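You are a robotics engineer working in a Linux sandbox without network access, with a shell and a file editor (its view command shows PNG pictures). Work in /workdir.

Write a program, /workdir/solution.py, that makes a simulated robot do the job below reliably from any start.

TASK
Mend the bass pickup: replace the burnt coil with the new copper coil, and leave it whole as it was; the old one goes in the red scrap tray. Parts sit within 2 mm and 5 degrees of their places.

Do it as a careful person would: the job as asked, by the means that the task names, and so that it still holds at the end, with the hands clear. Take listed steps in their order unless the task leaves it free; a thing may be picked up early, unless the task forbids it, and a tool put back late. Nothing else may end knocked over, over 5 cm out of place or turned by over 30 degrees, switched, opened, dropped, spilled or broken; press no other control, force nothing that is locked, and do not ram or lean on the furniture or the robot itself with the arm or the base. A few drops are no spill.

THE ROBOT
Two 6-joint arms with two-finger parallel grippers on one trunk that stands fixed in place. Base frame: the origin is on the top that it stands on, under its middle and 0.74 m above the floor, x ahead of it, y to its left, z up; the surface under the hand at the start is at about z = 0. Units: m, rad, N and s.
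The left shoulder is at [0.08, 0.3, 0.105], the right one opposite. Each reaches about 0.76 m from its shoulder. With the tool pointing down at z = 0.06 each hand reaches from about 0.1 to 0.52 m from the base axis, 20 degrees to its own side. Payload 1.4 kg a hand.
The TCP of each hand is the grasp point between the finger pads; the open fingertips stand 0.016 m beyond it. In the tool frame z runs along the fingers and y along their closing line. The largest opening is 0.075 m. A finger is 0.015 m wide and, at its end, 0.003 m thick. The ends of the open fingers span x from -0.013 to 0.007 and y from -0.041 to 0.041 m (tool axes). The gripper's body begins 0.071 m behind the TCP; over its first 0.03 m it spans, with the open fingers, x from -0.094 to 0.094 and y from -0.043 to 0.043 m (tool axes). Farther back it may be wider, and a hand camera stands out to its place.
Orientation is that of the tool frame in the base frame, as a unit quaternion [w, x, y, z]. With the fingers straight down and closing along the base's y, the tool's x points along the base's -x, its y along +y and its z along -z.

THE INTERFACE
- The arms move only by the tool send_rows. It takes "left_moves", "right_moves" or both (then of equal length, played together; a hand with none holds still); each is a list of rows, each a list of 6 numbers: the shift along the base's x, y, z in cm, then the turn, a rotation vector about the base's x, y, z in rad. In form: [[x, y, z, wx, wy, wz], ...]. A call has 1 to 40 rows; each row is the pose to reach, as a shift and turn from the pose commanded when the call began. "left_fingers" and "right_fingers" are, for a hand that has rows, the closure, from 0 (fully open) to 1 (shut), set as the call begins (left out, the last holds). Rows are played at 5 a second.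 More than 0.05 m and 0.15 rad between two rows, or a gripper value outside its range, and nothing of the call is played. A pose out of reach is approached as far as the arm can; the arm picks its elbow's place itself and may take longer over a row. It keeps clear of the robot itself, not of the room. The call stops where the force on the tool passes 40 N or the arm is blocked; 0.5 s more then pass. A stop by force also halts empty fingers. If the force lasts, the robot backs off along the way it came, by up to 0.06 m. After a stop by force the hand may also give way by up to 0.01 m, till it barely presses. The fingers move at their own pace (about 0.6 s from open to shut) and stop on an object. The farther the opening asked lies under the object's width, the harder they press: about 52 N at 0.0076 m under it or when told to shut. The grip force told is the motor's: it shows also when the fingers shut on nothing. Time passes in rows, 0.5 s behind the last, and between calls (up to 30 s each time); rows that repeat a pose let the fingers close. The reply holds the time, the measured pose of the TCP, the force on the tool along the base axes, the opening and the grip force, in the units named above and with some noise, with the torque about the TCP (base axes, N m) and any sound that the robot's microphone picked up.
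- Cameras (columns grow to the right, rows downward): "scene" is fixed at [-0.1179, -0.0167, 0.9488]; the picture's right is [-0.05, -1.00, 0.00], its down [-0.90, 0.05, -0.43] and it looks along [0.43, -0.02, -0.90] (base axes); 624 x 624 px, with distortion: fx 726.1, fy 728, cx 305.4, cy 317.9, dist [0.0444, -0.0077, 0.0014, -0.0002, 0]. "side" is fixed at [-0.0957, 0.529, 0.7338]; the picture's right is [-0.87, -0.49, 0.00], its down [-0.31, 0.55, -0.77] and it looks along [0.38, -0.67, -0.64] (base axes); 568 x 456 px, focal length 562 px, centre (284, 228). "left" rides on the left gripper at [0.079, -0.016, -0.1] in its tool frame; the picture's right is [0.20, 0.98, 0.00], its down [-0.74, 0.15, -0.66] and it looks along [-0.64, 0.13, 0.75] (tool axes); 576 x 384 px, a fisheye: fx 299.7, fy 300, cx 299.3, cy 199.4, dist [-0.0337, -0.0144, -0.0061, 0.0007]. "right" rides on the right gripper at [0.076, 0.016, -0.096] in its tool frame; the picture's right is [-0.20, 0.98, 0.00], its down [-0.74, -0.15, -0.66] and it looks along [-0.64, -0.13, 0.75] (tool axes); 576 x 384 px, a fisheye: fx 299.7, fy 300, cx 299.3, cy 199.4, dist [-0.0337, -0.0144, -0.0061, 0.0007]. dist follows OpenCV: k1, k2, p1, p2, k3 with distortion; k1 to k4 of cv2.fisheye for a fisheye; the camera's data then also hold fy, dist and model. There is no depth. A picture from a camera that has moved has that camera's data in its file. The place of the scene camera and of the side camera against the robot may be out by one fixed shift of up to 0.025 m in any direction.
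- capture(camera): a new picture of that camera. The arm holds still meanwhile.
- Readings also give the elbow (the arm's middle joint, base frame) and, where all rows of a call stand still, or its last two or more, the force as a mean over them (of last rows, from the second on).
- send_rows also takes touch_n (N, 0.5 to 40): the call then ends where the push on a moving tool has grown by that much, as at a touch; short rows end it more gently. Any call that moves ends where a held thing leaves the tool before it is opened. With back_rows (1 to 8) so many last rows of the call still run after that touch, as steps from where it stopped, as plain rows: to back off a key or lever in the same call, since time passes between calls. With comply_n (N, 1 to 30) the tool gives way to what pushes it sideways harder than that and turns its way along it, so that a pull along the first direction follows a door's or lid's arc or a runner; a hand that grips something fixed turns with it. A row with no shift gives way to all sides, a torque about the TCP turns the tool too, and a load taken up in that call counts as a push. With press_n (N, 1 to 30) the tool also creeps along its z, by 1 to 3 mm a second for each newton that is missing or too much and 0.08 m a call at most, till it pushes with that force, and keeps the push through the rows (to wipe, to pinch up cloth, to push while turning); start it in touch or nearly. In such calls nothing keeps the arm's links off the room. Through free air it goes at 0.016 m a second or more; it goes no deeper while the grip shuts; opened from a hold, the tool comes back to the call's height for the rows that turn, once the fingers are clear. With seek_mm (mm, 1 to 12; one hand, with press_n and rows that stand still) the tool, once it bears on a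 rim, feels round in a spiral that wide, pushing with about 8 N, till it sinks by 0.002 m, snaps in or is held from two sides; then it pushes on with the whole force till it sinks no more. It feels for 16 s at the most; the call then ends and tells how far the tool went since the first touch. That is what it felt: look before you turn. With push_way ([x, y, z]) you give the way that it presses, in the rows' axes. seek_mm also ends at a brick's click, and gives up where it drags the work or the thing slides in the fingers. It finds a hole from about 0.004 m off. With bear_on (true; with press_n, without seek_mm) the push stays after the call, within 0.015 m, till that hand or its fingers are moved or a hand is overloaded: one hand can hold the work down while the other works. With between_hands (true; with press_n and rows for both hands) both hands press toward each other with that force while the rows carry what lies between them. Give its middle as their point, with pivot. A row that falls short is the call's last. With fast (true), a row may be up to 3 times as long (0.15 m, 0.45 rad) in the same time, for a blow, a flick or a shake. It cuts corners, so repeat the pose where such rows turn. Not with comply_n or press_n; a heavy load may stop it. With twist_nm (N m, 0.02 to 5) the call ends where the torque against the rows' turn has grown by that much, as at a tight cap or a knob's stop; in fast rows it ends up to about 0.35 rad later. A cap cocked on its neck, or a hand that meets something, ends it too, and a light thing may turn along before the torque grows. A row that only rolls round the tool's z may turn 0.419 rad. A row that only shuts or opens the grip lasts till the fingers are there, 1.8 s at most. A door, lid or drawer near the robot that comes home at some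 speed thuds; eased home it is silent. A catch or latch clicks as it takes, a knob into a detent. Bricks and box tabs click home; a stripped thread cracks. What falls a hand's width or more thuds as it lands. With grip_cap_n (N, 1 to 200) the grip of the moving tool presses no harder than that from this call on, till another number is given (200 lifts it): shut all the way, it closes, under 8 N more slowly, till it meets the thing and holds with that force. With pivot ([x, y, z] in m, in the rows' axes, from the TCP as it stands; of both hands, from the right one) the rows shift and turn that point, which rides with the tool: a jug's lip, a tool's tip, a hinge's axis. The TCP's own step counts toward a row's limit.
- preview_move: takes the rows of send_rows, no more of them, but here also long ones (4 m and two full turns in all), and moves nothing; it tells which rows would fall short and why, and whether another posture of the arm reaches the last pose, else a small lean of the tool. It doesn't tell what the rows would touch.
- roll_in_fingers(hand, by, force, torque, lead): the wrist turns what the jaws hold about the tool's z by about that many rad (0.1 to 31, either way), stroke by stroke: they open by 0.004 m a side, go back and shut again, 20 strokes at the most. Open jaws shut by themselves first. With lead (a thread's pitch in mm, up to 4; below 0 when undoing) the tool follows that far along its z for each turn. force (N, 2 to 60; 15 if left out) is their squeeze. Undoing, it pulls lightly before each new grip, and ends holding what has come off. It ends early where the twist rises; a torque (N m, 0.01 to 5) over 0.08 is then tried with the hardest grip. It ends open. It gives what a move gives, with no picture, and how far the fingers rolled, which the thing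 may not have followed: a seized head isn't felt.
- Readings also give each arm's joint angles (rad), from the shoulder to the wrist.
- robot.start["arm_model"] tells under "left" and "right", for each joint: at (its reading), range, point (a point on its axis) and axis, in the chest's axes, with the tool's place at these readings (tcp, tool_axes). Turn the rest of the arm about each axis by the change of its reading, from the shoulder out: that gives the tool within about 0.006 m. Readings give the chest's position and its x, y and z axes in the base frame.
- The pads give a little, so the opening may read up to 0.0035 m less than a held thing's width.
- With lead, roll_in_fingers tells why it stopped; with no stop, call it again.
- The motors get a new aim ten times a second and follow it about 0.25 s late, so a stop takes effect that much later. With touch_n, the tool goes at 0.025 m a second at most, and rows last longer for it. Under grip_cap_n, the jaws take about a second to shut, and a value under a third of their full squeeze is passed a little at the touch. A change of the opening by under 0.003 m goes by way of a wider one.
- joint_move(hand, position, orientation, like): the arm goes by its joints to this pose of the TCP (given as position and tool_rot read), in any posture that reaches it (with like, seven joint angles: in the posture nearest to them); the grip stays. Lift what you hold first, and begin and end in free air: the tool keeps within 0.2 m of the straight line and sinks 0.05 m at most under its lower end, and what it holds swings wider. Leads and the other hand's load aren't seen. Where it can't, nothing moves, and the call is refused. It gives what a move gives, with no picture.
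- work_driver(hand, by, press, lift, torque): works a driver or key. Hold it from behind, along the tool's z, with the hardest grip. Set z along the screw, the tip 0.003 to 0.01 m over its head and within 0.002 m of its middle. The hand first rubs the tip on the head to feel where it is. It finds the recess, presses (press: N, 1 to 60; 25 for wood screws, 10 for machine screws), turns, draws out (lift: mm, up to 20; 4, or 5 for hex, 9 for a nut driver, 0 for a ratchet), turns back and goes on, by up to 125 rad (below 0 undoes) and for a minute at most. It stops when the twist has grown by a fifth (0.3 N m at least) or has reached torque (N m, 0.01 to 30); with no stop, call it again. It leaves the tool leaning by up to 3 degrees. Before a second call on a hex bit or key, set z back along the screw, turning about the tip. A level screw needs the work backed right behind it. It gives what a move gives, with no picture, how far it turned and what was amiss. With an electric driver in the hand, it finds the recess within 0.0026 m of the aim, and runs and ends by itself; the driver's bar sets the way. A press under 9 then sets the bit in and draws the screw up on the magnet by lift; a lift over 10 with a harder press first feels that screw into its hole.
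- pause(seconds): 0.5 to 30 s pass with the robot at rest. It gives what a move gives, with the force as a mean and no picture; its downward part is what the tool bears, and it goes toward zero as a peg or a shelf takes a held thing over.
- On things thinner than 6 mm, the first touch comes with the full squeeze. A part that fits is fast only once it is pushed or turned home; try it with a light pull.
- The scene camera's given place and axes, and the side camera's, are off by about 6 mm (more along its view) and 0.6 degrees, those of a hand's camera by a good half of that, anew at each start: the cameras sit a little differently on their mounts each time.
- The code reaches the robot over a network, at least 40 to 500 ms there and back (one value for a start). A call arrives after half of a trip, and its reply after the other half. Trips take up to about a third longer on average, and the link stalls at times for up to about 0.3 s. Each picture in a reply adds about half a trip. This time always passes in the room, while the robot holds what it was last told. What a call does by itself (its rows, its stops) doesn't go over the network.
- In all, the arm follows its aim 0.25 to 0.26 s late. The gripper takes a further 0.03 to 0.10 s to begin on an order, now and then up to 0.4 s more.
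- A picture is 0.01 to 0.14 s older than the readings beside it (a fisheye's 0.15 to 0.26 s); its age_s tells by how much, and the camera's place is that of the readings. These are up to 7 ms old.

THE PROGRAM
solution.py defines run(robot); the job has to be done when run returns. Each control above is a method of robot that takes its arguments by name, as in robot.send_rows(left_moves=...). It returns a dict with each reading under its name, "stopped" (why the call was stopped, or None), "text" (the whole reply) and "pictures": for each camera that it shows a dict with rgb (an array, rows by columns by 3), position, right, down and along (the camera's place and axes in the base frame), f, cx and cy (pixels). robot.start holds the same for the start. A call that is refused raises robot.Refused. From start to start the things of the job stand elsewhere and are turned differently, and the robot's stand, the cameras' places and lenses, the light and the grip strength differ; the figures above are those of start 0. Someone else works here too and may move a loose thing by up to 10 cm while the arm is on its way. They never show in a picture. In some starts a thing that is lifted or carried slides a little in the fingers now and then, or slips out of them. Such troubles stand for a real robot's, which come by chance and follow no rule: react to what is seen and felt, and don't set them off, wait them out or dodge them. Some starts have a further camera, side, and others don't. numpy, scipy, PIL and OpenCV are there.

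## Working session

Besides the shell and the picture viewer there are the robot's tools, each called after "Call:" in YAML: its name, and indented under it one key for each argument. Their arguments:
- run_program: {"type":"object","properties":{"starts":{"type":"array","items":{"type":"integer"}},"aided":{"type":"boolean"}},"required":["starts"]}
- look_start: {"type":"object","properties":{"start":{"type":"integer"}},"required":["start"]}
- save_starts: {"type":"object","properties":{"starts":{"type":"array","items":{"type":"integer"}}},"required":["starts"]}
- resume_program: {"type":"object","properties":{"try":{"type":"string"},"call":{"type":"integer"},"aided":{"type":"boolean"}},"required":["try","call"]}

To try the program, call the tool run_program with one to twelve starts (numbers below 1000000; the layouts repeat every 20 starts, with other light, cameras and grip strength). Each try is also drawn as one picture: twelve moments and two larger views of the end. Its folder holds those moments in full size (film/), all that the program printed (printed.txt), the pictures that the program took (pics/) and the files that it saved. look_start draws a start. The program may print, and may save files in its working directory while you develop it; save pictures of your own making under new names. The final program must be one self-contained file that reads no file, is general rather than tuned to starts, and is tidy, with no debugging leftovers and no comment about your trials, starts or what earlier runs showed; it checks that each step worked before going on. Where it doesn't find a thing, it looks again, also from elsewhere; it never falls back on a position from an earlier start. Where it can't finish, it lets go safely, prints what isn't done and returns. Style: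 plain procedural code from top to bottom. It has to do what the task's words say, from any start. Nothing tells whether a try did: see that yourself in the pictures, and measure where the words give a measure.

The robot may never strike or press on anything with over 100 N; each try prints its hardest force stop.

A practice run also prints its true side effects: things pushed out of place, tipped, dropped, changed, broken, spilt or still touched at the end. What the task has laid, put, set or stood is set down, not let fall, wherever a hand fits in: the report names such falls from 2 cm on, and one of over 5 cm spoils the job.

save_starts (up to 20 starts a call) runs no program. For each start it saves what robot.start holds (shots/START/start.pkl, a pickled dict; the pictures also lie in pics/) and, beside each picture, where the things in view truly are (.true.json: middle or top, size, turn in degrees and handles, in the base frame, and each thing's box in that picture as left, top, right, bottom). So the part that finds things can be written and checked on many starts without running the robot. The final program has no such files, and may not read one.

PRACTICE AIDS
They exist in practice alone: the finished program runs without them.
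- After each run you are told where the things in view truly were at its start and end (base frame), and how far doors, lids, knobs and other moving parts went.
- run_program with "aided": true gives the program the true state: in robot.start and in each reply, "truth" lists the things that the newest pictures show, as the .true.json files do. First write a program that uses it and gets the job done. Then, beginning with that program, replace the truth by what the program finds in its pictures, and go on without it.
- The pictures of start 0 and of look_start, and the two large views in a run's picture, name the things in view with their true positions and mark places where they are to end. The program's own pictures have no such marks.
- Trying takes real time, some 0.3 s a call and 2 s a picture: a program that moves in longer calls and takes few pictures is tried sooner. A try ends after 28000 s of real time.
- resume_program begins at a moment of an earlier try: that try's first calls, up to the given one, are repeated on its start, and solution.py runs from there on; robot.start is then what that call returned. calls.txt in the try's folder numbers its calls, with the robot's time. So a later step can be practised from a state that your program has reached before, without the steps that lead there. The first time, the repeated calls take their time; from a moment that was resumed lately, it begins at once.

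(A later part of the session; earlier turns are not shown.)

```bash
cd /workdir && cat src/f_job.py
```

```text
# ---------------------------------------------------------------- handling the parts

def grip_on(part, pose, lean=0):
    """The tool's pose for gripping a part, with the camera over the x end of pose; it may lean toward an end."""
    middle = level(*apply(pose, (0, 0, part.height / 2)), heading_of(pose))
    height = part.height / 2 - part.bite + FINGERTIP + 8 * abs(lean)
    return middle @ frame((-30 * lean, 0, height)) @ OVER @ frame(turn=(0, lean, 0))


def ways_to_grip(part, pose):
    """A part's pose and the same turned end for end, first the one in which it can go on the pins."""
    if not part.keyed:
        pose = facing(pose)
    elif HOLDER.reversed:
        pose = pose @ END_FOR_END
    return [pose, pose @ END_FOR_END]


def choose_grip(part):
    """The way and the lean in which the hand gets at a loose part clear of the robot's own body."""
    ways = ways_to_grip(part, part.pose)
    for way in ways:
        if can_travel(grip_on(part, way)):
            return way, 0
    for way in ways:
        leans = [lean for lean in np.arange(-24, 25, 4) * DEG if can_travel(grip_on(part, way, lean))]
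        if leans:
            return way, np.median(sorted(leans, key=abs)[:3])
    raise Unfinished(f"the {part.name} is out of reach")


def hovering(grip, part):
    """The pose over a grip in which the fingers are clear of the part and of the things around it."""
    around = [grip @ frame((0, y, 0)) for y in (-12, 0, 12)]
    return raised(grip, max(part.bite + 20, 6 - clearance(around, part.width + 20, part).min()))


def lower_to(goal, pace=6):
    """Move down to a pose. False if something is in the way."""
    glide(goal, pace, learn=False)
    return not arm.stopped and arm.tool[2, 3] < goal[2, 3] + 7


def roomy_grip(part, grip):
    """The nearest grip along a part at which both fingers get down beside it, and their opening; or None."""
    options = [(x, y, -z, spare) for x in (0, -14, 14, -28, 28) for z in (0, 2)
               for y, spare in ((0, 20), (-3, 16), (3, 16), (0, 11), (-1.5, 9), (1.5, 9))]
    for *shift, spare in sorted(options, key=lambda option: np.abs(option) @ [1, 1, 10, -1.5]):
        if clearance([grip @ frame(shift)], part.width + spare, part)[0] > 0.3:
            return grip @ frame(shift), part.width + spare
    return None


def screen_grip(way, lean):
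    """Like roomy_grip, but a hemmed-in screen may be pinched by one rim, and one that leans far over is not gripped."""
    roll = np.arctan2(way[2, 1], way[2, 2])
    room = roomy_grip(SCREEN, grip_on(SCREEN, way, lean)) if abs(roll) < 25 * DEG else None
    if abs(roll) < 16 * DEG and (room is None or room[1] < SCREEN.width + 12):
        set_attitude(SCREEN, PINCHED)
        rims = [way @ frame((0, y, 0), (-roll, 0, 0)) for y in (RIM, -RIM)]
        pinches = [pinch for rim in rims if (pinch := roomy_grip(SCREEN, grip_on(SCREEN, rim, lean)))]
        if pinches:
            return max(pinches, key=lambda pinch: pinch[1])
        set_attitude(SCREEN, SCREEN.attitudes[0])
    return room


def nudge(part):
    """Push a part that lies too close to something into the open: by an end, or the screen from inside its channel."""
    grip = grip_on(part, facing(part.pose))
    ends = apply(inv(grip) @ part.pose, [(x, 0, part.height / 2) for x in (-part.length / 2, part.length / 2)])
    pushes = [((x + np.sign(x) * 13, 0, min(z + 2, grip[2, 3] - 2) - FINGERTIP), (-np.sign(x) * along, across, 0))
              for x, _, z in ends for along, across in ((42, 24), (42, -24), (48, 0), (78, 0), (108, 0))
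              if abs(across) < 2 * part.width]
    if part is SCREEN and not part.toppled:
        grooves = apply(inv(grip) @ part.pose, [(0, 6, 0), (0, -6, 0)])
        pushes = [((0, y, z - FINGERTIP), (0, np.sign(y) * (35 if is_flat(part) else 15), 0))
                  for _, y, z in grooves if z > grooves[:, 2].max() - 2]
    options = []
    for start, shift in pushes:
        stroke = [grip @ frame(start + share * np.array(shift)) for share in np.linspace(0, 1, 5)]
        after = [grip @ frame(shift * np.array([0.9, 0.7, 0]) + [x, 0, 0]) for x in (-28, 28)]
        merit = (np.minimum(clearance(stroke, 0, part), 2).mean() - norm(shift) / 200
                 + np.minimum(clearance(after, part.width + 20, part), 2).max())
        options.append((merit if reachable(stroke[0]) and reachable(stroke[-1]) else -np.inf, stroke))
    stroke = max(options, key=lambda option: option[0])[1]
    set_fingers(0)
    if travel(hovering(stroke[0], part)) and lower_to(stroke[0]):
        follow(path_through(stroke, pace=4), learn=False)
        part.pose = frame(stroke[-1][:3, 3] - stroke[0][:3, 3]) @ part.pose
    glide(hovering(arm.tool, part))


def held_pose():
    return arm.tool @ arm.grip


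def approach_on_pins(part):
    """Hover over the top part on the pins. Returns the tool's pose to grip it, or None if it is not seen there."""
    travel(raised(grip_on(part, HOLDER.pose), PIN_TOP + 12 - part.height + part.bite))
    view = look()
    seen = recognise(view, part, [seat_of(part)], ON_PINS, 0.4) if see_holder(view) else None
    if seen is None:
        return None
    if part is WHITE and not HOLDER.known:
        HOLDER.reversed, HOLDER.known = (inv(HOLDER.pose) @ seen)[0, 0] < 0, True
    part.pose = aligned(seat_of(part), seen)
    return grip_on(part, aligned(part.pose, HOLDER.pose))


def approach_loose(part):
    """Hover over a loose part, following it if it has been moved. Returns the tool's pose to grip it, or None."""
    for _ in range(4):
        see_surroundings(part)
        way, lean = choose_grip(part)
        travel(hovering(grip_on(part, way, lean), part))
        view, last = look(), part.pose
        if not see_loose(view, part, last[:2, 3]):
            if is_parked(part):
                find(part)
            return None
        moved = offset_of(way, aligned(part.pose, way))
        if norm(moved[:2]) < 8 and abs(moved[5]) < 8 * DEG and not (part.keyed and part.pose[:3, 0] @ last[:3, 0] < 0):
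            break
    else:
        return None
    way = aligned(part.pose, way)
    room = screen_grip(way, lean) if part is SCREEN and not part.toppled else roomy_grip(part, grip_on(part, way, lean))
    if room is None:
        nudge(part)
        return None
    grip, opening = room
    if opening < arm.gap - 3:
        set_fingers(opening)
    if norm(grip[:2, 3] - arm.tool[:2, 3]) > 12:
        glide(hovering(grip, part))
    return grip


def take(part):
    """Grip a part and lift it clear. Returns a view of it in the hand, or None if it is not there."""
    set_fingers(part.width + 20)
    goal = approach_on_pins(part) if is_in(part, stack) else approach_loose(part)
    if goal is None:
        return None
    for height, pace, tolerance in ((part.bite + 6, 10, 2.5), (0, 6, 1.3)):
        if not lower_to(raised(goal, height), pace):
            glide(hovering(arm.tool, part))
            return None
        settle(raised(goal, height), tolerance)
    set_fingers(0)
    arm.held, arm.grip = part, inv(arm.tool) @ part.pose
    if holding():
        if is_in(part, stack):
            stack.pop()
        glide(raised(goal, max(20, headroom(goal))), pace=6, learn=False)
    if holding():
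        view = look()
        if see_held(view):
            return view
    return None


def let_go():
    part = arm.held
    part.pose, arm.held = held_pose(), None
    send([arm.joints])
    set_fingers(part.width + 20)
    glide(raised(arm.tool, part.bite + 18))


def set_down(pose):
    """Carry the part in the hand to a pose on a surface and lay it there. True if it was laid."""
    if not travel(raised(pose, 12) @ inv(arm.grip)):
        return False
    see_held(look())
    glide(raised(aligned(pose, held_pose()), -2) @ inv(arm.grip), pace=4, learn=False)
    if not holding() or held_pose()[2, 3] > pose[2, 3] + 5:
        return False
    let_go()
    return True


def held_by_wrong_end():
    return arm.held.keyed and (arm.grip[0, 0] < 0) != HOLDER.reversed


def lay_aside(view):
    """Lay the part near the holder, so that it can then be gripped as it goes on the pins. True if it was laid."""
    part, near = arm.held, HOLDER.pose[:2, 3]
    turns = [0]
    if held_by_wrong_end():
        near, turns = (near + arm.tool[:2, 3]) / 2, sorted(arm.joints[5] + np.array([-90, 90]) * DEG, key=abs)
    for turn in turns:
        for spot in free_spots(view, near, heading_of(held_pose()) + turn)[:150]:
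            grips = spot @ inv(arm.grip), grip_on(part, ways_to_grip(part, spot)[0])
            if all(reachable(raised(grip, 50), margin=0.1) for grip in grips):
                return set_down(spot)
    return False


def roll_upright(view):
    """Set a toppled part, held with its top toward +y, on its edge and pull it over. True if it was let go.

    The screen is only tipped a little and not pulled, so that it can fall on its plate but not on its rims.
    """
    part, near = arm.held, HOLDER.pose[:2, 3]
    tilt, spare, pull = (17, 20, frame((0, 0, 25))) if part is SCREEN else (45, 5, frame((0, -45, 8)))
    tilted = frame((0, part.width / 2, -1.5), (tilt * DEG, 0, 0)) @ frame((0, part.width / 2, 0))
    for turn in (-90, -130, -50, -170, -10):
        for spot in free_spots(view, near, swing_to(near) + turn * DEG)[:240:3]:
            goal, end = spot @ tilted @ inv(arm.grip), spot @ pull @ tilted @ inv(arm.grip)
            if (reachable(raised(grip_on(part, facing(spot)), 60), margin=0.1)
                    and clearance([goal, end], arm.gap + 6, part).min() > 4 and can_travel(goal) and can_travel(end)):
                if not travel(raised(goal, 12)):
                    return False
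                glide(goal, pace=4, learn=False)
                part.pose, arm.held = spot, None
                set_fingers(part.width + spare)
                glide(end, pace=3, learn=False)
                travel(overlooking(spot, 95))
                return True
    return False


def park(view, lay=lay_aside):
    """Lay the part in the hand on a bare place of the table, looking around for one if need be."""
    for x, y in ((-110, 0), (0, -80), (0, 80), (110, 0), (-110, -80), (0, 0)):
        if lay(view) or not holding():
            return
        travel(level(*apply(HOLDER.pose, (x, y, 0))[:2], 85, heading_of(HOLDER.pose)) @ OVER)
        if not holding():
            return
        view = look()
    raise Unfinished(f"there is no room for the {arm.held.name}")


def top_direction(part, origin):
    """Where the top of a toppled part faces: the cover shows it by its holes, the others fell away from origin."""
    if part is not COVER:
        return part.pose[:3, 3] - origin
    travel(overlooking(part.pose, 88, 90 * DEG))
    view = look()
    seen = sight(view, part, part.pose[:2, 3], 25, LOOSE)
    pose = part.pose if seen is None else seen
    pose = pose if (inv(pose) @ view.place)[1, 3] > 0 else pose @ END_FOR_END
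    near_side = [(part.width / 2, part.height / 2 + z) for z in (-3, 0, 3)]
    return pose[:3, 1] * (1 if shows_holes(view, pose, near_side) else -1)


def stand_up(part, origin):
    top = top_direction(part, origin)
    across = part.pose[:3, 1] * np.sign(part.pose[:3, 1] @ top)
    view = take(part)
    if view is not None:
        if held_pose()[:3, 1] @ across < 0:
            arm.grip = arm.grip @ END_FOR_END
        park(view, roll_upright)


def scrap(view):
    """Lay the part in the hand along the middle of the tray."""
    for _ in range(4):
        if not travel(overlooking(TRAY.pose, 64)):
            return
        last, seen = TRAY.pose, sight(look(), TRAY, TRAY.pose[:2, 3], 110, least=0.5)
        if seen is None:
            need(TRAY)
            continue
        TRAY.pose = seen
        if norm(seen[:2, 3] - last[:2, 3]) < 15:
            set_down(aligned(level(*TRAY.pose[:2, 3], TRAY_FLOOR, heading_of(TRAY.pose)), held_pose()))
            return


def over_pins(height, x=0, y=0):
    """The tool's pose that holds the part in line with the pins, its foot at this height."""
    ends = END_FOR_END if arm.grip[0, 0] < 0 else np.eye(4)
    return HOLDER.pose @ frame((x, y, height)) @ ends @ inv(arm.grip)


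def foot_height():
    return (inv(HOLDER.pose) @ held_pose())[2, 3]


def see_both():
    view = look()
    return holding() and see_holder(view) and see_held(view)


def line_up(height):
    """Steer the part in the hand by sight till its holes are over the pins."""
    for _ in range(4):
        if not see_both():
            return False
        miss = offset_of(over_pins(height) @ arm.grip, held_pose())
        if abs(miss[0]) < 0.6 and abs(miss[1]) + 30 * abs(miss[5]) < 0.7 and abs(miss[2]) < 1.6 and norm(miss[3:5]) < 1.2 * DEG:
            break
        settle(over_pins(height), 0.45)
    return holding()


def slide_down(part):
    """Lower the part along the pins in stages, circling where it catches. True if it went all the way."""
    for low in [*np.arange(PIN_TOP - 5, part.seat + 4, -9), part.seat - 3]:
        enough = max(low + 2.8, part.seat + 1.6)
        sway([over_pins(height) for height in np.linspace(foot_height(), low, 4)[1:]])
        if holding() and foot_height() > enough:
            circle = [(1.3 * np.cos(angle), 1.3 * np.sin(angle)) for angle in np.arange(8) * 45 * DEG]
            sway([over_pins(low - 2, x, y) for x, y in circle + [(0, 0)]])
        if not holding() or foot_height() > enough + 1.5:
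            return False
    return True


def fit(view):
    """Put the part in the hand on the pins. One that is not held well for that is laid down for a new grip."""
    part, hover = arm.held, PIN_TOP + 3
    if part.pinched or held_by_wrong_end() or tilt_of(arm.grip @ OVER) > 7 * DEG or abs(arm.grip[0, 3]) > 12:
        park(view)
        return
    for _ in range(4):
        if not travel(over_pins(hover + 2)) or not line_up(hover):
            return
        if slide_down(part) and see_both() and foot_height() < part.seat + 3:
            let_go()
        if not holding():
            return
        glide(over_pins(hover + 2), pace=4, learn=False)
        if not holding():
            return


def is_parked(part):
    return not is_in(part, stack) and not part.toppled and is_flat(part)


def is_scrapped(part):
    corners = apply(inv(TRAY.pose) @ part.pose, part.body)
    return (np.abs(corners[:, :2]) < [TRAY.length / 2, TRAY.width / 2]).all() and corners[:, 2].min() < TRAY.height / 2


def is_fitted(part):
    return is_in(part, stack) and (not part.keyed or part.pose[:3, 0] @ seat_of(part)[:3, 0] > 0)


def bring(part, put, is_there):
    """Take a part and put it away until it is seen to be there."""
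    origin = part.pose[:3, 3]
    for _ in range(12):
        if part.toppled and part is not BURNT:
            stand_up(part, origin)
        elif not is_there(part):
            origin = part.pose[:3, 3]
            view = take(part)
            if view is not None:
                put(view)
        if holding():
            park(look())
        if arm.gap < part.width + 15:
            set_fingers(part.width + 20)
        locate(part)
        if is_there(part):
            return
    raise Unfinished(f"the {part.name} could not be brought to its place")


def withdraw(home):
    """Lay down what is still in the hand and move it clear."""
    try:
        if holding():
            park(look())
    except Unfinished:
        if holding():
            glide(raised(arm.tool, -held_pose()[2, 3]), pace=4, learn=False, touch_n=8)
            let_go()
    set_fingers(75)
    travel(home)


def run(robot):
    start_arm(robot)
    arm.mount, arm.held = inv(arm.tool) @ given_place(robot.start["pictures"]["right"]), None
    home = raised(arm.tool, 20)
    HOLDER.pose = None
    HOLDER.reversed = HOLDER.known = False
    stack[:] = [BURNT, SCREEN, WHITE, COVER]
    steps = [(part, park, is_parked, f"lift off the {part.name}") for part in (COVER, WHITE, SCREEN)]
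    steps += [(BURNT, scrap, is_scrapped, "lay the burnt coil in the scrap tray")]
    steps += [(part, fit, is_fitted, f"fit the {part.name}") for part in (COPPER, SCREEN, WHITE, COVER)]
    steps += [(BURNT, scrap, is_scrapped, "see that the burnt coil is still in the tray")]
    try:
        calibrate()
        for part in stack:
            part.pose = seat_of(part)
        need(TRAY)
        need(COPPER)
        while steps:
            bring(*steps[0][:3])
            steps.pop(0)
        print("The pickup is mended and the burnt coil is in the scrap tray.")
    except (Unfinished, robot.Refused) as reason:
        print(f"Stopped: {reason}. Not done: {', '.join(step[3] for step in steps)}.")
    try:
        withdraw(home)
    except (Unfinished, robot.Refused) as reason:
        print(f"The hand could not be moved clear: {reason}.")
```

```bash
cd /workdir && cat src/d_arm.py
```

```text
# ---------------------------------------------------------------- the arm
# Friction makes each joint stop short of its command by its "play", so commands lead by that much.

JOINTS = [0, 1, 3, 4, 5, 6]             # the readings list one more joint, which never turns
GRIP_FORCE = 20
arm = SimpleNamespace()


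def kinematics(joints):
    """Pose of the tool at these joint angles, and its Jacobian."""
    T, lines = frame(arm.chest), []
    for axis, point, angle in zip(arm.axes, arm.points, joints - arm.zero):
        lines.append((T[:3, :3] @ axis, apply(T, point)))
        T = T @ frame(point, axis * angle) @ frame(-point)
    T = T @ arm.tcp
    axes, points = np.array(lines).transpose(1, 0, 2)
    return T, np.hstack([np.cross(axes, T[:3, 3] - points), axes]).T


def step_between(A, B):
    """Shift and turn from A to B in the base's axes."""
    return np.r_[B[:3, 3] - A[:3, 3], turn_of(B @ inv(A))]


def solve(pose, joints):
    for _ in range(30):
        T, jacobian = kinematics(joints)
        change = np.linalg.lstsq(jacobian, step_between(T, pose), rcond=None)[0]
        joints = joints + change / max(1, np.abs(change).max() / 0.3)
        if np.abs(change).max() < 1e-5:
            break
    return joints


def tool_at(joints):
    """Where the tool truly is at these readings."""
    return kinematics(joints + arm.offsets)[0]


def swing_to(place):
    """The direction from the arm's base to a place."""
    return np.arctan2(place[1] - arm.points[0, 1], place[0] - arm.points[0, 0])


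def joints_for(pose):
    """Readings at which the tool truly is at a pose that points downward."""
    swing = swing_to(pose[:2, 3])
    return solve(pose, np.array([swing, 0.2, 1.6, 1.35, np.pi / 2, wrap(swing + np.pi - heading_of(pose))])) - arm.offsets


def reachable(pose, margin=0):
    joints = joints_for(pose)
    return (norm(step_between(tool_at(joints), pose)) < 0.1
            and (joints > arm.limits[:, 0] + margin).all() and (joints < arm.limits[:, 1] - margin).all())


def read(reply):
    w, x, y, z = reply["right_tool_rot"]
    pose = frame(np.array(reply["right_position"]) * 1000, Rotation.from_quat([x, y, z, w]).as_rotvec())
    arm.joints = solve(pose, np.array(reply["right_joint angles"])[JOINTS])
    arm.tool = tool_at(arm.joints)
    arm.gap = reply["right_finger_gap"] * 1000
    arm.fell_short = any("out of reach" in key for key in reply)
    arm.stopped = reply["stopped"] or arm.fell_short


def start_arm(robot):
    model = robot.start["arm_model"]["right"]
    arm.robot = robot
    arm.chest = np.array(robot.start["chest position"]) * 1000
    arm.zero = np.array(model["at"])[JOINTS]
    arm.axes = np.array(model["axis"])[JOINTS]
    arm.axes /= norm(arm.axes, axis=1)[:, None]
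    arm.points = np.array(model["point"])[JOINTS] * 1000
    arm.limits = np.array(model["range"])[JOINTS] + [0.04, -0.04]
    arm.tcp = frame(np.array(model["tcp"]) * 1000, Rotation.from_matrix(np.array(model["tool_axes"]).T).as_rotvec())
    arm.offsets = np.zeros(6)
    arm.play = np.array([7, 19, 18, 12, 12, 16]) / 1000
    arm.doubt = np.full(6, 0.5)
    read(robot.start)
    arm.command = arm.joints.copy()


def rows_for(start, path):
    """The rows that lead from one joint command through others, with turns that run on past half a circle."""
    start, rows, last = kinematics(start)[0], [], np.zeros(3)
    for joints in path:
        step = step_between(start, kinematics(joints)[0])
        turn = step[3:]
        last = turn * (1 - 2 * np.pi / norm(turn)) if norm(turn - last) > np.pi else turn
        rows.append([*(step[:3] / 10).tolist(), *last.tolist()])
    return rows


def send(commands, **options):
    """Play a list of joint commands, in steps that a row can take."""
    steps = [arm.command]
    for joints in commands:
        size = step_between(kinematics(steps[-1])[0], kinematics(joints)[0])
        count = int(max(norm(size[:3]) / 42, norm(size[3:]) / 0.135)) + 1
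        steps.extend(np.linspace(steps[-1], joints, count + 1)[1:])
    for first in range(0, len(steps) - 1, 40):
        read(arm.robot.send_rows(right_moves=rows_for(steps[first], steps[first + 1:first + 41]), **options))
        if arm.stopped:
            arm.command, arm.doubt = arm.joints.copy(), np.ones(6)
            return
    arm.command = steps[-1].copy()


def follow(path, learn=True, **options):
    """Lead the joints along a list of joint angles; in free air, learn their play from the result."""
    commands, reached, side, run = [], arm.joints, np.zeros(6), np.zeros(6)
    for joints in path:
        moving = np.abs(joints - reached) > 0.0012
        way = np.where(moving, np.sign(joints - reached), side)
        run = np.where(way == side, run, 0) + np.abs(joints - reached) * moving
        reached, side = np.where(moving, joints, reached), way
        commands.append(joints + side * arm.play)
    send(commands, **options)
    if learn and not arm.stopped:
        clear = run > 0.012
        surprise = np.clip(arm.command - arm.joints - side * arm.play, -0.025, 0.025) * clear
        arm.command -= arm.doubt * surprise
        arm.play = np.clip(arm.play + 0.1 * (1 - arm.doubt) * side * surprise, 0.003, 0.035)
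        arm.doubt = np.where(clear, np.maximum(0.15, arm.doubt / (1 + arm.doubt)), arm.doubt)


def path_through(poses, pace=20):
    """Joint angles that lead the tool through these poses, about pace mm apart."""
    path = [arm.joints]
    for pose in poses:
        start, end = path[-1], joints_for(pose)
        count = int(max(norm(pose[:3, 3] - tool_at(start)[:3, 3]) / pace, np.abs(end - start).max() / 0.12)) + 1
        path.extend(np.linspace(start, end, count + 1)[1:])
    return [np.clip(joints, *arm.limits.T) for joints in path[1:]]


def glide(goal, pace=10, **options):
    """A short, straight move."""
    path = path_through([goal], pace)
    follow(path + path[-1:], **options)


def sway(poses):
    """Go through poses and come to rest at the last while rocking the joints, which undoes their friction.

    The joints rock against each other, so the tool hardly moves and gives way easily.
    """
    path = [joints_for(pose) for pose in poses] + [joints_for(poses[-1])] * 6
    excess = np.r_[np.full(len(poses), 0.004), np.linspace(0.003, -0.006, 6)]
    rocked = [joints + (-1) ** k * np.array([1, 1, -1, 1, 1, 1]) * (arm.play + extra)
              for k, (joints, extra) in enumerate(zip(path, excess))]
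    send([*np.repeat(rocked, 2, axis=0), path[-1]])


def settle(goal, tolerance):
    """Bring the tool to a pose nearby in free air, to within tolerance at the ends of a part."""
    for _ in range(3):
        miss = offset_of(goal, arm.tool)
        if norm([*miss[:2], 0.7 * miss[2], 30 * miss[5]]) < tolerance:
            return
        sway([goal])
        if not arm.stopped:
            arm.command, arm.doubt = arm.joints.copy(), np.full(6, 0.15)


def set_fingers(opening):
    send([arm.command] * 2, right_fingers=float(np.clip(1 - opening / 75, 0, 1)), grip_cap_n=GRIP_FORCE)
    if 0 < opening < arm.gap - 1.2:
        send([arm.command] * 7)
```

```bash
cd /workdir && cat src/e_look.py
```

```text
# ---------------------------------------------------------------- what is where
# Each thing's pose is where it was last seen or laid. stack lists the parts on the pins.

PARTS = [BURNT, COPPER, SCREEN, WHITE, COVER]
ON_TABLE = np.array([8, 8, 1.5, 0.6 * DEG, 0.6 * DEG, 5 * DEG])
ON_PINS = np.array([1, 1, 2, 0.7 * DEG, 1.5 * DEG, DEG])
LOOSE = np.array([8, 8, 8, 6 * DEG, 8 * DEG, 6 * DEG])
ROUGH = np.array([20, 20, 20, 5 * DEG, 5 * DEG, 8 * DEG])
HEADINGS = np.arange(0, 180, 4) * DEG
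TABLE_MIDDLE = (260, -130)
LOOKOUTS = [(170, -230), (330, -330), (380, -170), (330, -10), (190, 30), (230, -400)]
stack = []


class Unfinished(Exception):
    """The job cannot go on."""


def is_in(thing, things):
    return any(thing is other for other in things)


def seat_of(part, height=None):
    """A part's pose on the pins, or with its foot at a given height above them."""
    turned = END_FOR_END if HOLDER.reversed and part.keyed else np.eye(4)
    return HOLDER.pose @ frame((0, 0, part.seat if height is None else height)) @ turned


def bodies_near(thing, holder=None):
    """What may hide a thing: the pins, the parts on them and the part in the hand."""
    holder = HOLDER.pose if holder is None else holder
    bodies = []
    if arm.held is not None and thing is not arm.held:
        bodies.append(apply(arm.tool @ arm.grip, arm.held.body))
    if thing is HOLDER and holder is not None:
        bodies += [apply(holder, part.body + [0, 0, part.seat]) for part in stack]
        bodies += [apply(holder, pin) for pin in PINS]
    elif is_in(thing, stack) and thing.seat + thing.height < PIN_TOP - 5:
        bodies += [apply(holder, np.maximum(pin, [-99, -99, thing.seat + thing.face + 3])) for pin in PINS]
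    return bodies


def floor_at(points, handled):
    """How high the known things but the one being handled stand under these points; -inf over bare table."""
    bodies = [apply(HOLDER.pose, body) for body in HOLDER_BODIES] + [apply(TRAY.pose, body) for body in TRAY_BODIES]
    bodies += [apply(part.pose, part.body) for part in PARTS if part is not handled]
    heights = np.full(points.shape[:-1], -np.inf)
    for body in bodies:
        sides = ConvexHull(body[:, :2]).equations
        over = (points[..., :2] @ sides[:, :2].T + sides[:, 2]).max(-1) < 1.5
        heights[over] = np.maximum(heights[over], body[:, 2].max())
    return heights


def is_occupied(thing, pose):
    """Whether another loose part lies where this one seems to be, so that it is the other that was seen."""
    loose = [part for part in PARTS if not is_in(part, [arm.held, *stack])]
    return is_in(thing, loose) and any((np.abs(offset_of(other.pose, pose)[:3]) < [65, 6, max(6, other.height - 3)]).all()
                                       for other in loose if other is not thing)


def clearance(tools, gap, handled):
    """How far the hand stays above the known things at each of these poses of the tool."""
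    points = np.array([apply(tool, hand_points(gap)) for tool in tools])
    return (points[..., 2] - floor_at(points, handled)).min(1)


def look():
    picture = arm.robot.capture(camera="right")["pictures"]["right"]
    view = new_view(picture, arm.tool @ arm.mount)
    view.hidden = [apply(arm.tool, body) for body in finger_bodies(arm.gap)]
    return view


def best_fit(view, thing, guesses, spread):
    """The best fit of a thing near one of the guesses: its score in outline and colour, and its pose."""
    fits = [(0, None)]
    for guess in guesses:
        pose = guess
        for reaches in ((7, 5, 3), (3, 2, 1.5)):
            bodies = bodies_near(thing, pose if thing is HOLDER else None)
            pose, share = fit_pose(view, thing, pose, guess, spread, bodies, reaches)
        if thing.keyed:
            turned, other = fit_pose(view, thing, pose @ END_FOR_END, guess @ END_FOR_END, spread, bodies, (2, 1.5))
            pose, share = (turned, other) if other > share else (pose, share)
        if not is_occupied(thing, pose):
            fits.append((share * (1 if thing is arm.held else colour_share(view, thing, pose, bodies)), pose))
    return max(fits, key=lambda fit: fit[0])


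def recognise(view, thing, guesses, spread, least=0.55):
    """A thing's pose near one of the guesses; None where it fits at none."""
    score, pose = best_fit(view, thing, guesses, spread)
    return pose if score > least else None


def sight(view, thing, centre, radius, spread=ON_TABLE, least=0.55):
    """Search a picture for a thing that lies on the table within radius of centre."""
    return recognise(view, thing, search(view, thing, centre, radius, HEADINGS, 0, bodies_near(None)), spread, least)


def askew_guesses(view, part, centre):
    """Poses in which a part may lean against a known thing or lie on top of it."""
    face = frame((0, 0, part.face))
    tilts = [(roll, pitch) for roll in (-25, 0, 25) for pitch in (-12, 0, 12)] + [(0, -24), (0, 24)]
    if part is SCREEN and not part.toppled:
        tilts += [(-50, 0), (50, 0)]
    return [pose @ face @ frame(turn=(roll * DEG, pitch * DEG, 0)) @ inv(face)
            for z in (0, 10, 21, 35, 50) for pose in search(view, part, centre, 90, HEADINGS, z, count=2)
            if z == 0 or floor_at(apply(pose, part.body * [1.1, 1.5, 1]), part).max() > z - 15
            for roll, pitch in tilts]


def facing(pose):
    """Of a thing's two ends, the pose with x toward the one that the wrist turns to more easily."""
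    return min((pose, pose @ END_FOR_END), key=lambda T: abs(joints_for(T @ OVER)[5]))


def above(pose, height):
    """The tool pointing down over a thing, along its length."""
    return level(*pose[:2, 3], height, heading_of(facing(pose))) @ OVER


def overlooking(pose, height=115, turn=0):
    """The tool's pose that brings a thing well into the hand camera's picture, seen along it or turned."""
    return above(level(*pose[:3, 3], heading_of(pose) + turn), height) @ frame((25, 0, 0))


def holding():
    """Whether the part is still between the fingers; if not, it is noted where it was lost."""
    part = arm.held
    if part is not None and not (0.2 < arm.gap < 7 if part.pinched else -4 < arm.gap - part.width < 2):
        print(f"The {part.name} is not in the fingers.")
        part.pose, arm.held = arm.tool @ arm.grip, None
    return arm.held is not None


def headroom(tool):
    """How much higher the tool has to be to travel. A part is carried low, and raised only over the pins."""
    if arm.held is None:
        return 72 + FINGERTIP - tool[2, 3]
    x, y, z = apply(inv(HOLDER.pose) @ tool @ arm.grip, arm.held.body).T
    distance = np.hypot(np.maximum(np.abs(x) - 43, 0), y).min()
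    return np.clip(PIN_TOP + 22 - distance, 38, PIN_TOP + 7) - z.min()


def route_to(goal, extra=0):
    start, end = arm.joints, joints_for(goal)
    count = int(max(norm(goal[:3, 3] - arm.tool[:3, 3]) / 19, np.abs(end - start).max() / 0.115)) + 1
    poses = []
    for share in np.linspace(0, 1, count + 1):
        pose = tool_at(start + share * (end - start))
        pose[:3, 3] = arm.tool[:3, 3] + share * (goal[:3, 3] - arm.tool[:3, 3])
        pose[2, 3] += max(0, headroom(pose)) + extra
        poses.append(pose)
    return path_through([poses[0], *poses, poses[-1], goal, goal])


def travel(goal):
    """Up to a safe height, across, and down to a pose. False if it is not reached, or a part is lost on the way."""
    loaded = arm.held is not None
    for extra in (0, 30, 0):
        follow(route_to(goal, extra))
        if loaded and not holding():
            return False
        if not arm.stopped:
            return True
        inward = TABLE_MIDDLE - arm.tool[:2, 3]
        if arm.fell_short and norm(goal[:2, 3] - arm.tool[:2, 3]) > 30:
            glide(frame((*(40 * inward / norm(inward)), 0)) @ arm.tool, learn=False)
    return False


def can_travel(goal):
    """Whether the arm reaches a pose, clear of the robot's own body."""
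    if not reachable(goal):
        return False
    rows = rows_for(arm.command, route_to(goal)[::-3][::-1])
    return "fall short" not in arm.robot.preview_move(right_moves=rows)["text"]


def on_bare_table(view, thing, centre, radius):
    """Where a picture shows a thing with table around it, which tells it from the drawings on the leaflet."""
    pose = sight(view, thing, centre, radius, ROUGH * [1, 1, 1, 0.2, 0.2, 1], 0.35)
    if pose is None:
        return None
    rim = box_points(-thing.length / 2, thing.length / 2, thing.width / 2 + 14, 0, 0)
    return pose if likeness(view, colours_at(view, project(view, [rim], pose)), None).mean() > 0.15 else None


def hints(thing):
    """Places where a thing may be, from the overhead camera and from looking around with the hand."""
    for lookout in [None] + LOOKOUTS:
        if lookout is not None:
            travel(level(*lookout, 140, swing_to(lookout) + np.pi) @ OVER)
            yield on_bare_table(look(), thing, lookout, 200)
        picture = arm.robot.capture(camera="scene")["pictures"]["scene"]
        yield on_bare_table(new_view(picture, given_place(picture)), thing, TABLE_MIDDLE, 330)


def find(thing, spread=ON_TABLE):
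    """Find a thing on the table and see it from straight above. True if it is found."""
    for hint in hints(thing):
        if hint is not None and reachable(above(hint, 60)):
            travel(overlooking(hint))
            pose = sight(look(), thing, hint[:2, 3], 120, spread)
            if pose is not None:
                thing.pose = pose
                return True
    return False


def need(thing, spread=ON_TABLE):
    if not find(thing, spread):
        raise Unfinished(f"the {thing.name} was not found")


def calibrate():
    """Find the holder, and from several views of it and of the fingers the arm's and the camera's errors."""
    need(HOLDER, ROUGH)
    HOLDER.pose = facing(HOLDER.pose)
    given, mounts, views = arm.mount, [], []
    for x, y, z, turn in ((10, 0, 125, 0), (10, -90, 125, 0), (-10, -30, 115, -70), (-20, -10, 115, -130),
                          (0, 70, 120, -40), (10, 0, 100, 0)):
        goal = level(*HOLDER.pose[:2, 3], 0, heading_of(HOLDER.pose)) @ level(x, y, z, turn * DEG) @ OVER
        if not reachable(goal @ frame((0, 0, 30))):
            continue
        travel(goal)
        view = look()
        guesses = search(view, HOLDER, HOLDER.pose[:2, 3], 35, heading_of(HOLDER.pose) + np.arange(-9, 10, 3) * DEG, count=2)
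        pose = recognise(view, HOLDER, guesses, ROUGH, 0.6)
        if pose is None:
            continue
        views.append((arm.joints, inv(view.place) @ pose))
        mount, share = fit_mount(view, arm.gap, given)
        if share > 0.6:
            mounts.append(offset_of(given, mount))
            middle = np.median(mounts, axis=0)
            arm.mount = given @ frame(middle[:3], middle[3:])

        def misses(unknown):
            holder = level(*unknown[5:7], 0, unknown[7])
            seen = [offset_of(holder, kinematics(joints + np.r_[0, unknown[:5]])[0] @ arm.mount @ place) for joints, place in views]
            return np.r_[(np.array(seen) / [1, 1, 0.6, 0.012, 0.008, 0.005]).ravel(), unknown[:5] / [0.03, 0.03, 0.05, 0.05, 0.08]]

        unknown = least_squares(misses, np.r_[arm.offsets[1:], HOLDER.pose[:2, 3], heading_of(HOLDER.pose)], loss="soft_l1").x
        arm.offsets = np.r_[0, unknown[:5]]
        arm.tool = tool_at(arm.joints)
        HOLDER.pose = level(*unknown[5:7], 0, unknown[7])
    if len(views) < 3 or not mounts:
        raise Unfinished("the hand camera could not be calibrated on the holder")


def see_holder(view):
    """Refit the holder, which takes up the arm's error in this posture. True if it is seen."""
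    guess, spread = level(*HOLDER.pose[:2, 3], 0, heading_of(HOLDER.pose)), np.array([4, 4, 1.5, 0.3 * DEG, 0.3 * DEG, DEG])
    pose = recognise(view, HOLDER, [guess], spread, 0.86)
    if pose is None:
        guesses = [guess @ frame((x, 0, 0)) for x in (0, -4, 4, -8, 8)] + search(
            view, HOLDER, guess[:2, 3], 15, heading_of(guess) + np.array([-2, 0, 2]) * DEG, 0, bodies_near(HOLDER), count=3)
        pose = recognise(view, HOLDER, guesses, spread, 0.5)
    if pose is not None:
        HOLDER.pose = pose
    return pose is not None


def see_held(view):
    """Refit the part in the hand, which may have slid or swung between the pads. True if it is seen."""
    part, spread = arm.held, np.array([3, 0.6, 2, 0.7 * DEG, 3 * DEG, 0.8 * DEG])
    pitch = np.arctan2(arm.grip[2, 0], abs(arm.grip[0, 0]))
    ends = np.eye(4) if arm.grip[0, 0] > 0 else END_FOR_END
    grip = frame(arm.grip[:3, 3] * [1, part.pinched, 1]) @ OVER @ ends @ frame(turn=(0, pitch, 0))
    pose = recognise(view, part, [arm.tool @ grip], spread, 0.7)
    if pose is None:
        guesses = [arm.tool @ frame((x, 0, z)) @ grip @ frame(turn=(0, turn * DEG, 0))
                   for x in (0, -6, 6) for z in (0, 5) for turn in (0, -9, 9)]
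        pose = recognise(view, part, guesses, spread * [1.5, 1, 1.5, 1, 2, 1], 0.45)
    if pose is not None:
        arm.grip = inv(arm.tool) @ pose
    return pose is not None


def is_flat(part):
    return abs(part.pose[2, 3]) < 7 and tilt_of(part.pose) < 3 * DEG


def see_loose(view, part, centre):
    """Refit a part that is off the pins, or find it on the table around centre. True if it is seen."""
    pose = recognise(view, part, [part.pose], ON_TABLE if is_flat(part) else LOOSE, 0.6 * part.pose[2, 2])
    if pose is None and not part.sideways:
        pose = sight(view, part, centre, 110, least=0.57)
    if pose is not None:
        part.pose = pose
    return pose is not None


def see_surroundings(part):
    """From above a loose part, see where it and the other loose parts near it lie now."""
    centre = part.pose[:2, 3]
    travel(overlooking(part.pose, 95))
    view = look()
    for other in PARTS:
        if not is_in(other, stack) and norm(other.pose[:2, 3] - centre) < 180:
            see_loose(view, other, centre)


def lying_fits(view, part, guess, spread, least):
    """Score, attitude and pose of each good fit of a part, in any attitude, near the poses that guess() gives.

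    The plain outline of a part on its side fits many things, so it counts for less.
    """
    fits = []
    for attitude in part.attitudes:
        set_attitude(part, attitude)
        score, pose = best_fit(view, part, guess(), spread)
        score *= 0.7 if part.sideways else 1
        if (score > least and apply(pose, part.body)[:, 2].min() > -6
                and not (part.sideways and shows_holes(view, pose, [(y, part.face) for y in range(-6, 7, 3)]))):
            fits.append((score, attitude, pose))
    return fits


def adopt(part, fits):
    """Give a part the attitude and pose of the best of these fits. False if there is none."""
    if fits:
        _, attitude, part.pose = max(fits, key=lambda fit: fit[0])
        set_attitude(part, attitude)
    return bool(fits)


def is_certain(fits):
    return any(score > 0.65 and not attitude["sideways"] for score, attitude, _ in fits)


def nearby_fits(view, part, centre):
    """The good fits of a part around a place, flat on the table or askew."""
    fits = lying_fits(view, part, lambda: search(view, part, centre, 110, HEADINGS), ON_TABLE, 0.56)
    if not is_certain(fits):
        askew = lying_fits(view, part, lambda: askew_guesses(view, part, centre), LOOSE, 0.54)
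        fits += [(0.9 * score, *rest) for score, *rest in askew]
    return fits


def is_seated(part):
    miss = offset_of(seat_of(part), aligned(part.pose, seat_of(part)))
    return norm(miss[:2]) < 2 and abs(miss[2]) < 1.8 and norm(miss[3:]) < 2.5 * DEG


def is_where_laid(view, part, last):
    """Whether a part is seen at its last place, be it on the pins or on the table."""
    if norm(last[:2, 3] - HOLDER.pose[:2, 3]) < 40:
        set_attitude(part, part.attitudes[0])
        stack.append(part)
        seen = recognise(view, part, [seat_of(part)], ON_PINS, 0.5) if see_holder(view) else None
        if seen is not None:
            part.pose = aligned(seen, last)
            if is_seated(part):
                return True
        stack.pop()
    return adopt(part, lying_fits(view, part, lambda: [last], ON_TABLE if last[2, 3] < 8 else LOOSE, 0.58))


def locate(part):
    """With the hand empty, see where and how a part lies now: near its last place, or anywhere."""
    last, fits = part.pose, []
    if is_in(part, stack):
        stack.pop()
    if is_where_laid(look(), part, last):
        return
    for turn in (0, 50, -50):
        travel(overlooking(last, 95, turn * DEG))
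        view = look()
        if is_where_laid(view, part, last):
            return
        fits += nearby_fits(view, part, last[:2, 3])
        if is_certain(fits):
            break
    if adopt(part, fits):
        return
    for attitude in part.attitudes:
        set_attitude(part, attitude)
        if not part.sideways and find(part):
            return
    raise Unfinished(f"the {part.name} was not found")


def free_spots(view, near, heading):
    """Poses in this view with bare table under a part and the open fingers, the nearest and roomiest first."""
    cell, half = 2.5, 110
    colours, valid = plan_view(view, near, half, 0, cell, bodies_near(None))
    grid = near + np.stack(np.meshgrid(*[np.arange(-half, half + 1) * cell] * 2), -1)
    bare = cv2.medianBlur((valid & (likeness(view, colours, None) > 0.4)).astype(np.uint8), 3)
    bare[floor_at(grid, arm.held) > 0] = 0
    x, y = np.tensordot(level(0, 0, 0, -heading)[:2, :2], np.meshgrid(*[np.arange(-32, 33) * cell] * 2), 1)
    free, roomy = [cv2.erode(bare, ((np.abs(x) < 54) & (np.abs(y) < width)).astype(np.uint8), borderValue=0)[::3, ::3] > 0
                   for width in (36, 58)]
    grid = grid[::3, ::3]
    for robot_part, distance in (((0, 0), 150), (arm.points[0, :2], 190), (arm.points[0, :2] * [1, -1], 290)):
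        free &= norm(grid - robot_part, axis=2) > distance
    cost = norm(grid - near, axis=2) - 70 * roomy
    return [level(*place, 0, heading) for place in grid[free][cost[free].argsort()]]
```

```bash
cd /workdir && cat src/a_head.py src/b_shapes.py
```

```text
"""Mend the bass pickup.

The right hand lifts the cover, the white coil and the steel screen off the pole pins and
parks them, lays the burnt coil in the scrap tray, and stacks the copper coil, the screen,
the white coil and the cover back on the pins. Things are located by fitting their outlines
to the pictures, and every grasp and fit is steered and checked with the hand camera.

Lengths are in mm, angles in rad, poses are 4 x 4 matrices. A part's frame has its origin
under its middle, x along the row of holes (to a coil's round end) and z up.
"""
from types import SimpleNamespace

import cv2
import numpy as np
from scipy.ndimage import map_coordinates
from scipy.optimize import least_squares
from scipy.spatial import ConvexHull
from scipy.spatial.transform import Rotation

DEG = np.pi / 180
inv = np.linalg.inv
norm = np.linalg.norm


# ---------------------------------------------------------------- poses

def frame(shift=(0, 0, 0), turn=(0, 0, 0)):
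    T = np.eye(4)
    T[:3, :3] = cv2.Rodrigues(np.array(turn, float))[0]
    T[:3, 3] = shift
    return T


def level(x, y, z, heading):
    return frame((x, y, z), (0, 0, heading))


def turn_of(T):
    return Rotation.from_matrix(T[:3, :3]).as_rotvec()


def heading_of(T):
    return np.arctan2(T[1, 0], T[0, 0])


def tilt_of(T):
    return np.arccos(np.clip(T[2, 2], -1, 1))


def offset_of(A, B):
    """Shift and turn that lead from A to B, in the axes of A."""
    D = inv(A) @ B
    return np.r_[D[:3, 3], turn_of(D)]


def apply(T, points):
    return np.asarray(points, float) @ T[:3, :3].T + T[:3, 3]


def wrap(angle):
    return (angle + np.pi) % (2 * np.pi) - np.pi


OVER = frame(turn=(np.pi, 0, 0))        # a level frame -> the tool pointing down, and back
END_FOR_END = frame(turn=(0, 0, np.pi))


def raised(pose, height):
    return frame((0, 0, height)) @ pose


def aligned(pose, like):
    """The pose, turned end for end if that makes it point like the other."""
    return pose if pose[:3, 0] @ like[:3, 0] > 0 else pose @ END_FOR_END


# ---------------------------------------------------------------- shapes
# An outline is a table of points on level edges, with the columns: place (3), outward
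# direction (3), height of the wall under the edge, whether the wall's foot counts where the
# wall is seen (a silhouette), and the step in colour from outside to inside (3, 0 if unknown).

HOLES = np.array([-28.5, -9.5, 9.5, 28.5])
SEAT = 25.0                             # top of the base plate
PIN_TOP = 52.0
TRAY_FLOOR = 4.0
RIM = 10.2                              # from the middle of the screen to either of its rims
BLOCK = (84.55, 34.75, 20.9)            # half length, half width, height


def edge_rows(places, outward, wall, silhouette, step):
    outward = np.broadcast_to(outward, places.shape)
    return np.hstack([places, outward, np.tile([wall, silhouette, *step], (len(places), 1))])


def straight(a, b, z, outward, spacing, wall=0, silhouette=0, step=(0, 0, 0)):
    n = max(2, int(norm(np.subtract(b, a)) / spacing))
    places = np.linspace([*a, z], [*b, z], n + 2)[1:-1]
    return edge_rows(places, [*outward, 0], wall, silhouette, step)


def curve(x, y, z, radius, first, last, n, wall=0):
    angles = np.linspace(first, last, 2 * n + 1)[1::2] * DEG
    outward = np.column_stack([np.cos(angles), np.sin(angles), 0 * angles])
    return edge_rows([x, y, z] + radius * outward, outward, wall, 0, (0, 0, 0))


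def long_sides(x0, x1, half, z, spacing, **kind):
    return [straight((x0, s * half), (x1, s * half), z, (0, s), spacing, **kind) for s in (1, -1)]


def short_sides(x0, x1, half, z, spacing, **kind):
    return [straight((x, -half), (x, half), z, (s, 0), spacing, **kind) for x, s in ((x0, -1), (x1, 1))]


def hole_rims(radius, z):
    return [curve(x, 0, z, radius, 0, 360, 18) for x in HOLES]


def box_points(x0, x1, half, z0, z1):
    return np.array([(x, y, z) for x in np.linspace(x0, x1, 7) for y in (-half, half) for z in (z0, z1)])


def coil_outline(half, height, corner, hole):
    a, b = corner - 43, half - corner
    return np.vstack(long_sides(a, 43 - half, half, height, 3, wall=height) + hole_rims(hole, height) + [
        curve(43 - half, 0, height, half, -90, 90, 22, height),
        straight((-43, -b), (-43, b), height, (-1, 0), 1.2, height),
        curve(a, b, height, corner, 90, 180, 6, height),
        curve(a, -b, height, corner, 180, 270, 6, height)])


def cover_outline():
    a, b, z = 46.4, 13.18, 27.5
    return np.vstack(long_sides(-a, a, b, z, 3, wall=z) + short_sides(-a, a, b, z, 1.5, wall=z)
                     + short_sides(-a, a, b, z, 1.5, wall=z, silhouette=1) + hole_rims(3.3, z))


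def hollow_outline():
    """The cover upside down shows the edge from its rim to its dark inside."""
    a, b, z, inward = 44.6, 11.4, 27.5, (-0.45, -0.5, -0.7)
    return np.vstack(long_sides(-a, a, b, z, 2, step=inward) + short_sides(-a, a, b, z, 1, step=inward)
                     + short_sides(-46.4, 46.4, b, z, 2, wall=z, silhouette=1))


def screen_outline():
    sheet = dict(wall=1, silhouette=1)
    holes = np.vstack(hole_rims(3.33, 1))
    holes[:, 3:6] *= -1
    holes[:, 6:8] = 0.8, 1
    return np.vstack([holes] + short_sides(-42.95, 42.95, 10.85, 1, 1, **sheet)
                     + long_sides(-43, -36, 10.85, 1, 1.1, **sheet) + long_sides(36, 43, 10.85, 1, 1.1, **sheet)
                     + long_sides(-34, 34, 9.6, 7, 3, step=(-0.58, -0.58, -0.58)) + long_sides(-34, 34, 10.85, 7, 6))


def holder_outline():
    a, b, z = BLOCK
    wood = dict(wall=z - 1.15, silhouette=1, step=(0.9, 0.2, -0.4))
    plate = dict(wall=3, silhouette=1, step=(-0.8, -0.55, -0.2))
    brass = dict(wall=2, silhouette=1, step=(0.7, 0.7, 0.1))
    rows = long_sides(-a, a, b, z, 3.5, **wood) + short_sides(-a, a, b, z, 2, **wood)
    rows += long_sides(-55.5, 55.5, 13.5, SEAT, 3, **plate) + short_sides(-55.5, 55.5, 13.5, SEAT, 0.6, **plate)
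    for s in (1, -1):
        rows.append(straight((s * 51.1, -8.5), (s * 51.1, 8.5), 28.55, (-s, 0), 0.8, **brass))
    rows = np.vstack(rows)
    return rows[(np.abs(np.abs(rows[:, 0]) - 55.5) > 0.1) | (np.abs(rows[:, 1]) > 9.8)]


def tray_outline():
    a, b, z, corner = 58.3, 33.4, 25.5, 11.3
    rows = long_sides(-a, a, b + corner, z, 4) + short_sides(-a - corner, a + corner, b, z, 3)
    rows += [curve(a * x, b * y, z, corner, first, first + 90, 8)
             for x, y, first in ((1, 1, 0), (-1, 1, 90), (-1, -1, 180), (1, -1, 270))]
    return np.vstack(rows)


def form(outline, length, width, height, face, bite=0, keyed=False, toppled=False, sideways=False):
    """A thing in one attitude.

    face is the height of the plane that shows best from above, bite how far the fingertips reach
    below the top, and keyed whether its two ends differ.
    """
    return dict(outline=outline, length=length, width=width, height=height, face=face, bite=bite, keyed=keyed,
                toppled=toppled, sideways=sideways, pinched=False, body=box_points(-length / 2, length / 2, width / 2, 0, height))


def on_side(length, width, height, rounding):
    """A part that lies on its side, with its ends rounded off."""
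    a, b = length / 2, width / 2
    flank = (2 * rounding - a, a - 2 * rounding, b, height, 2)
    rows = long_sides(*flank, wall=height) + long_sides(*flank, wall=height, silhouette=1)
    rows += short_sides(rounding / 9 - a, a - rounding / 9, b, height - rounding, 1, wall=height - 2 * rounding, silhouette=1)
    return form(np.vstack(rows), length, width, height, height, 0.4 * height, toppled=True, sideways=True)


def screen_on_side():
    """The screen on its side shows little but its upper rim."""
    rows = long_sides(-35, 35, 3.5, 21.7, 2) + short_sides(-35, 35, 3.5, 21.7, 0.6)
    return form(np.vstack(rows), 86, 7, 21.7, 21.7, 8.7, toppled=True, sideways=True)


def pickup_part(name, seat, *attitudes):
    """seat is the height of its foot on the pins; the first attitude is the upright one."""
    return SimpleNamespace(name=name, seat=seat, attitudes=attitudes, **attitudes[0])


def set_attitude(part, attitude):
    vars(part).update(attitude)


HOLDER = SimpleNamespace(name="holder", **form(holder_outline(), 2 * BLOCK[0], 2 * BLOCK[1], BLOCK[2], BLOCK[2]))
TRAY = SimpleNamespace(name="scrap tray", **form(tray_outline(), 140, 90, 26, 26))
COIL = form(coil_outline(10.7, 11, 6, 3.25), 86, 21, 11, 11, 7.7, True), on_side(86, 11, 21, 4.5)
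BURNT = pickup_part("burnt coil", SEAT, *COIL)
COPPER = pickup_part("copper coil", SEAT, *COIL)
SCREEN = pickup_part("steel screen", SEAT + 11, form(screen_outline(), 86, 21.7, 7, 1, 4.7), screen_on_side())
PINCHED = dict(SCREEN.attitudes[0], width=1.3, pinched=True)        # the screen as it is gripped by one rim
WHITE = pickup_part("white coil", SEAT + 12, form(coil_outline(9.1, 13, 4, 3.3), 86, 18, 13, 13, 5, True),
                    on_side(86, 13, 18, 4))
COVER = pickup_part("cover", SEAT, form(cover_outline(), 92.8, 26.4, 27.5, 27.5, 16), on_side(92.8, 27.5, 26.4, 0),
                    form(hollow_outline(), 92.8, 26.4, 27.5, 27.5, 11, toppled=True))
PINS = [box_points(x - 3, x + 3, 3, SEAT, PIN_TOP) for x in HOLES]
HOLDER_BODIES = [HOLDER.body, box_points(-72, 72, 13.5, 0, SEAT), *PINS]
TRAY_BODIES = [box_points(-70, 70, 45, 0, TRAY_FLOOR)] + [
    wall * side for wall in (box_points(66, 70, 45, 0, 26), box_points(-70, 70, 2, 0, 26) + [0, 43, 0])
    for side in ([1, 1, 1], [-1, -1, 1])]

# Corners of a finger as the hand camera sees it: tool x, y beyond half the opening, tool z.
FINGER = np.array([[7.13, 24.53, -53.13], [7.22, 7.5, -12.46], [6.87, 2.71, 15.66], [4.49, 0.36, 17.69],
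                   [-8.8, -0.4, 9.92], [-53.09, 2.44, -39.92]])
FINGERTIP = 16.0


def finger_points(side, gap, spacing=1.5):
    """Points along one finger's silhouette, each with the direction of its edge."""
    corners = (FINGER + [0, gap / 2, 0]) * [1, side, 1]
    places, ways = [], []
    for a, b in zip(corners, corners[1:]):
        n = max(3, int(norm(b - a) / spacing))
        places.append(a + np.linspace(0.14, 0.86, n)[:, None] * (b - a))
        ways.append(np.tile(side * (b - a) / norm(b - a), (n, 1)))
    return np.vstack(places), np.vstack(ways)


def finger_bodies(gap):
    base = [[7, 0, -60], [7, 28, -62], [-30, 0, -60]]
    lower = np.vstack([FINGER[1:5], [[7, 0, -12], [-25, 0, -12]]])
    upper = np.vstack([FINGER[[0, 1, 5]], base, [[7, 0, -12], [-25, 0, -12]]])
    return [(corners + [0, gap / 2, 0]) * [1, side, 1] for corners in (lower, upper) for side in (1, -1)]


def hand_points(gap):
    """Points on the underside of the fingers and of the gripper's body."""
    points = [(x, side * (gap / 2 + y), z) for z, thick in ((16, 3), (2, 5), (-12, 7.5), (-33, 16), (-53, 25))
              for x in np.linspace(0.8 * z - 22, 7, 6) for y in (0, thick) for side in (1, -1)]
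    return np.array(points + [(x, y, z) for x in np.linspace(-94, 94, 20) for y in (-43, 0, 43) for z in (-71, -86, -101)])
```

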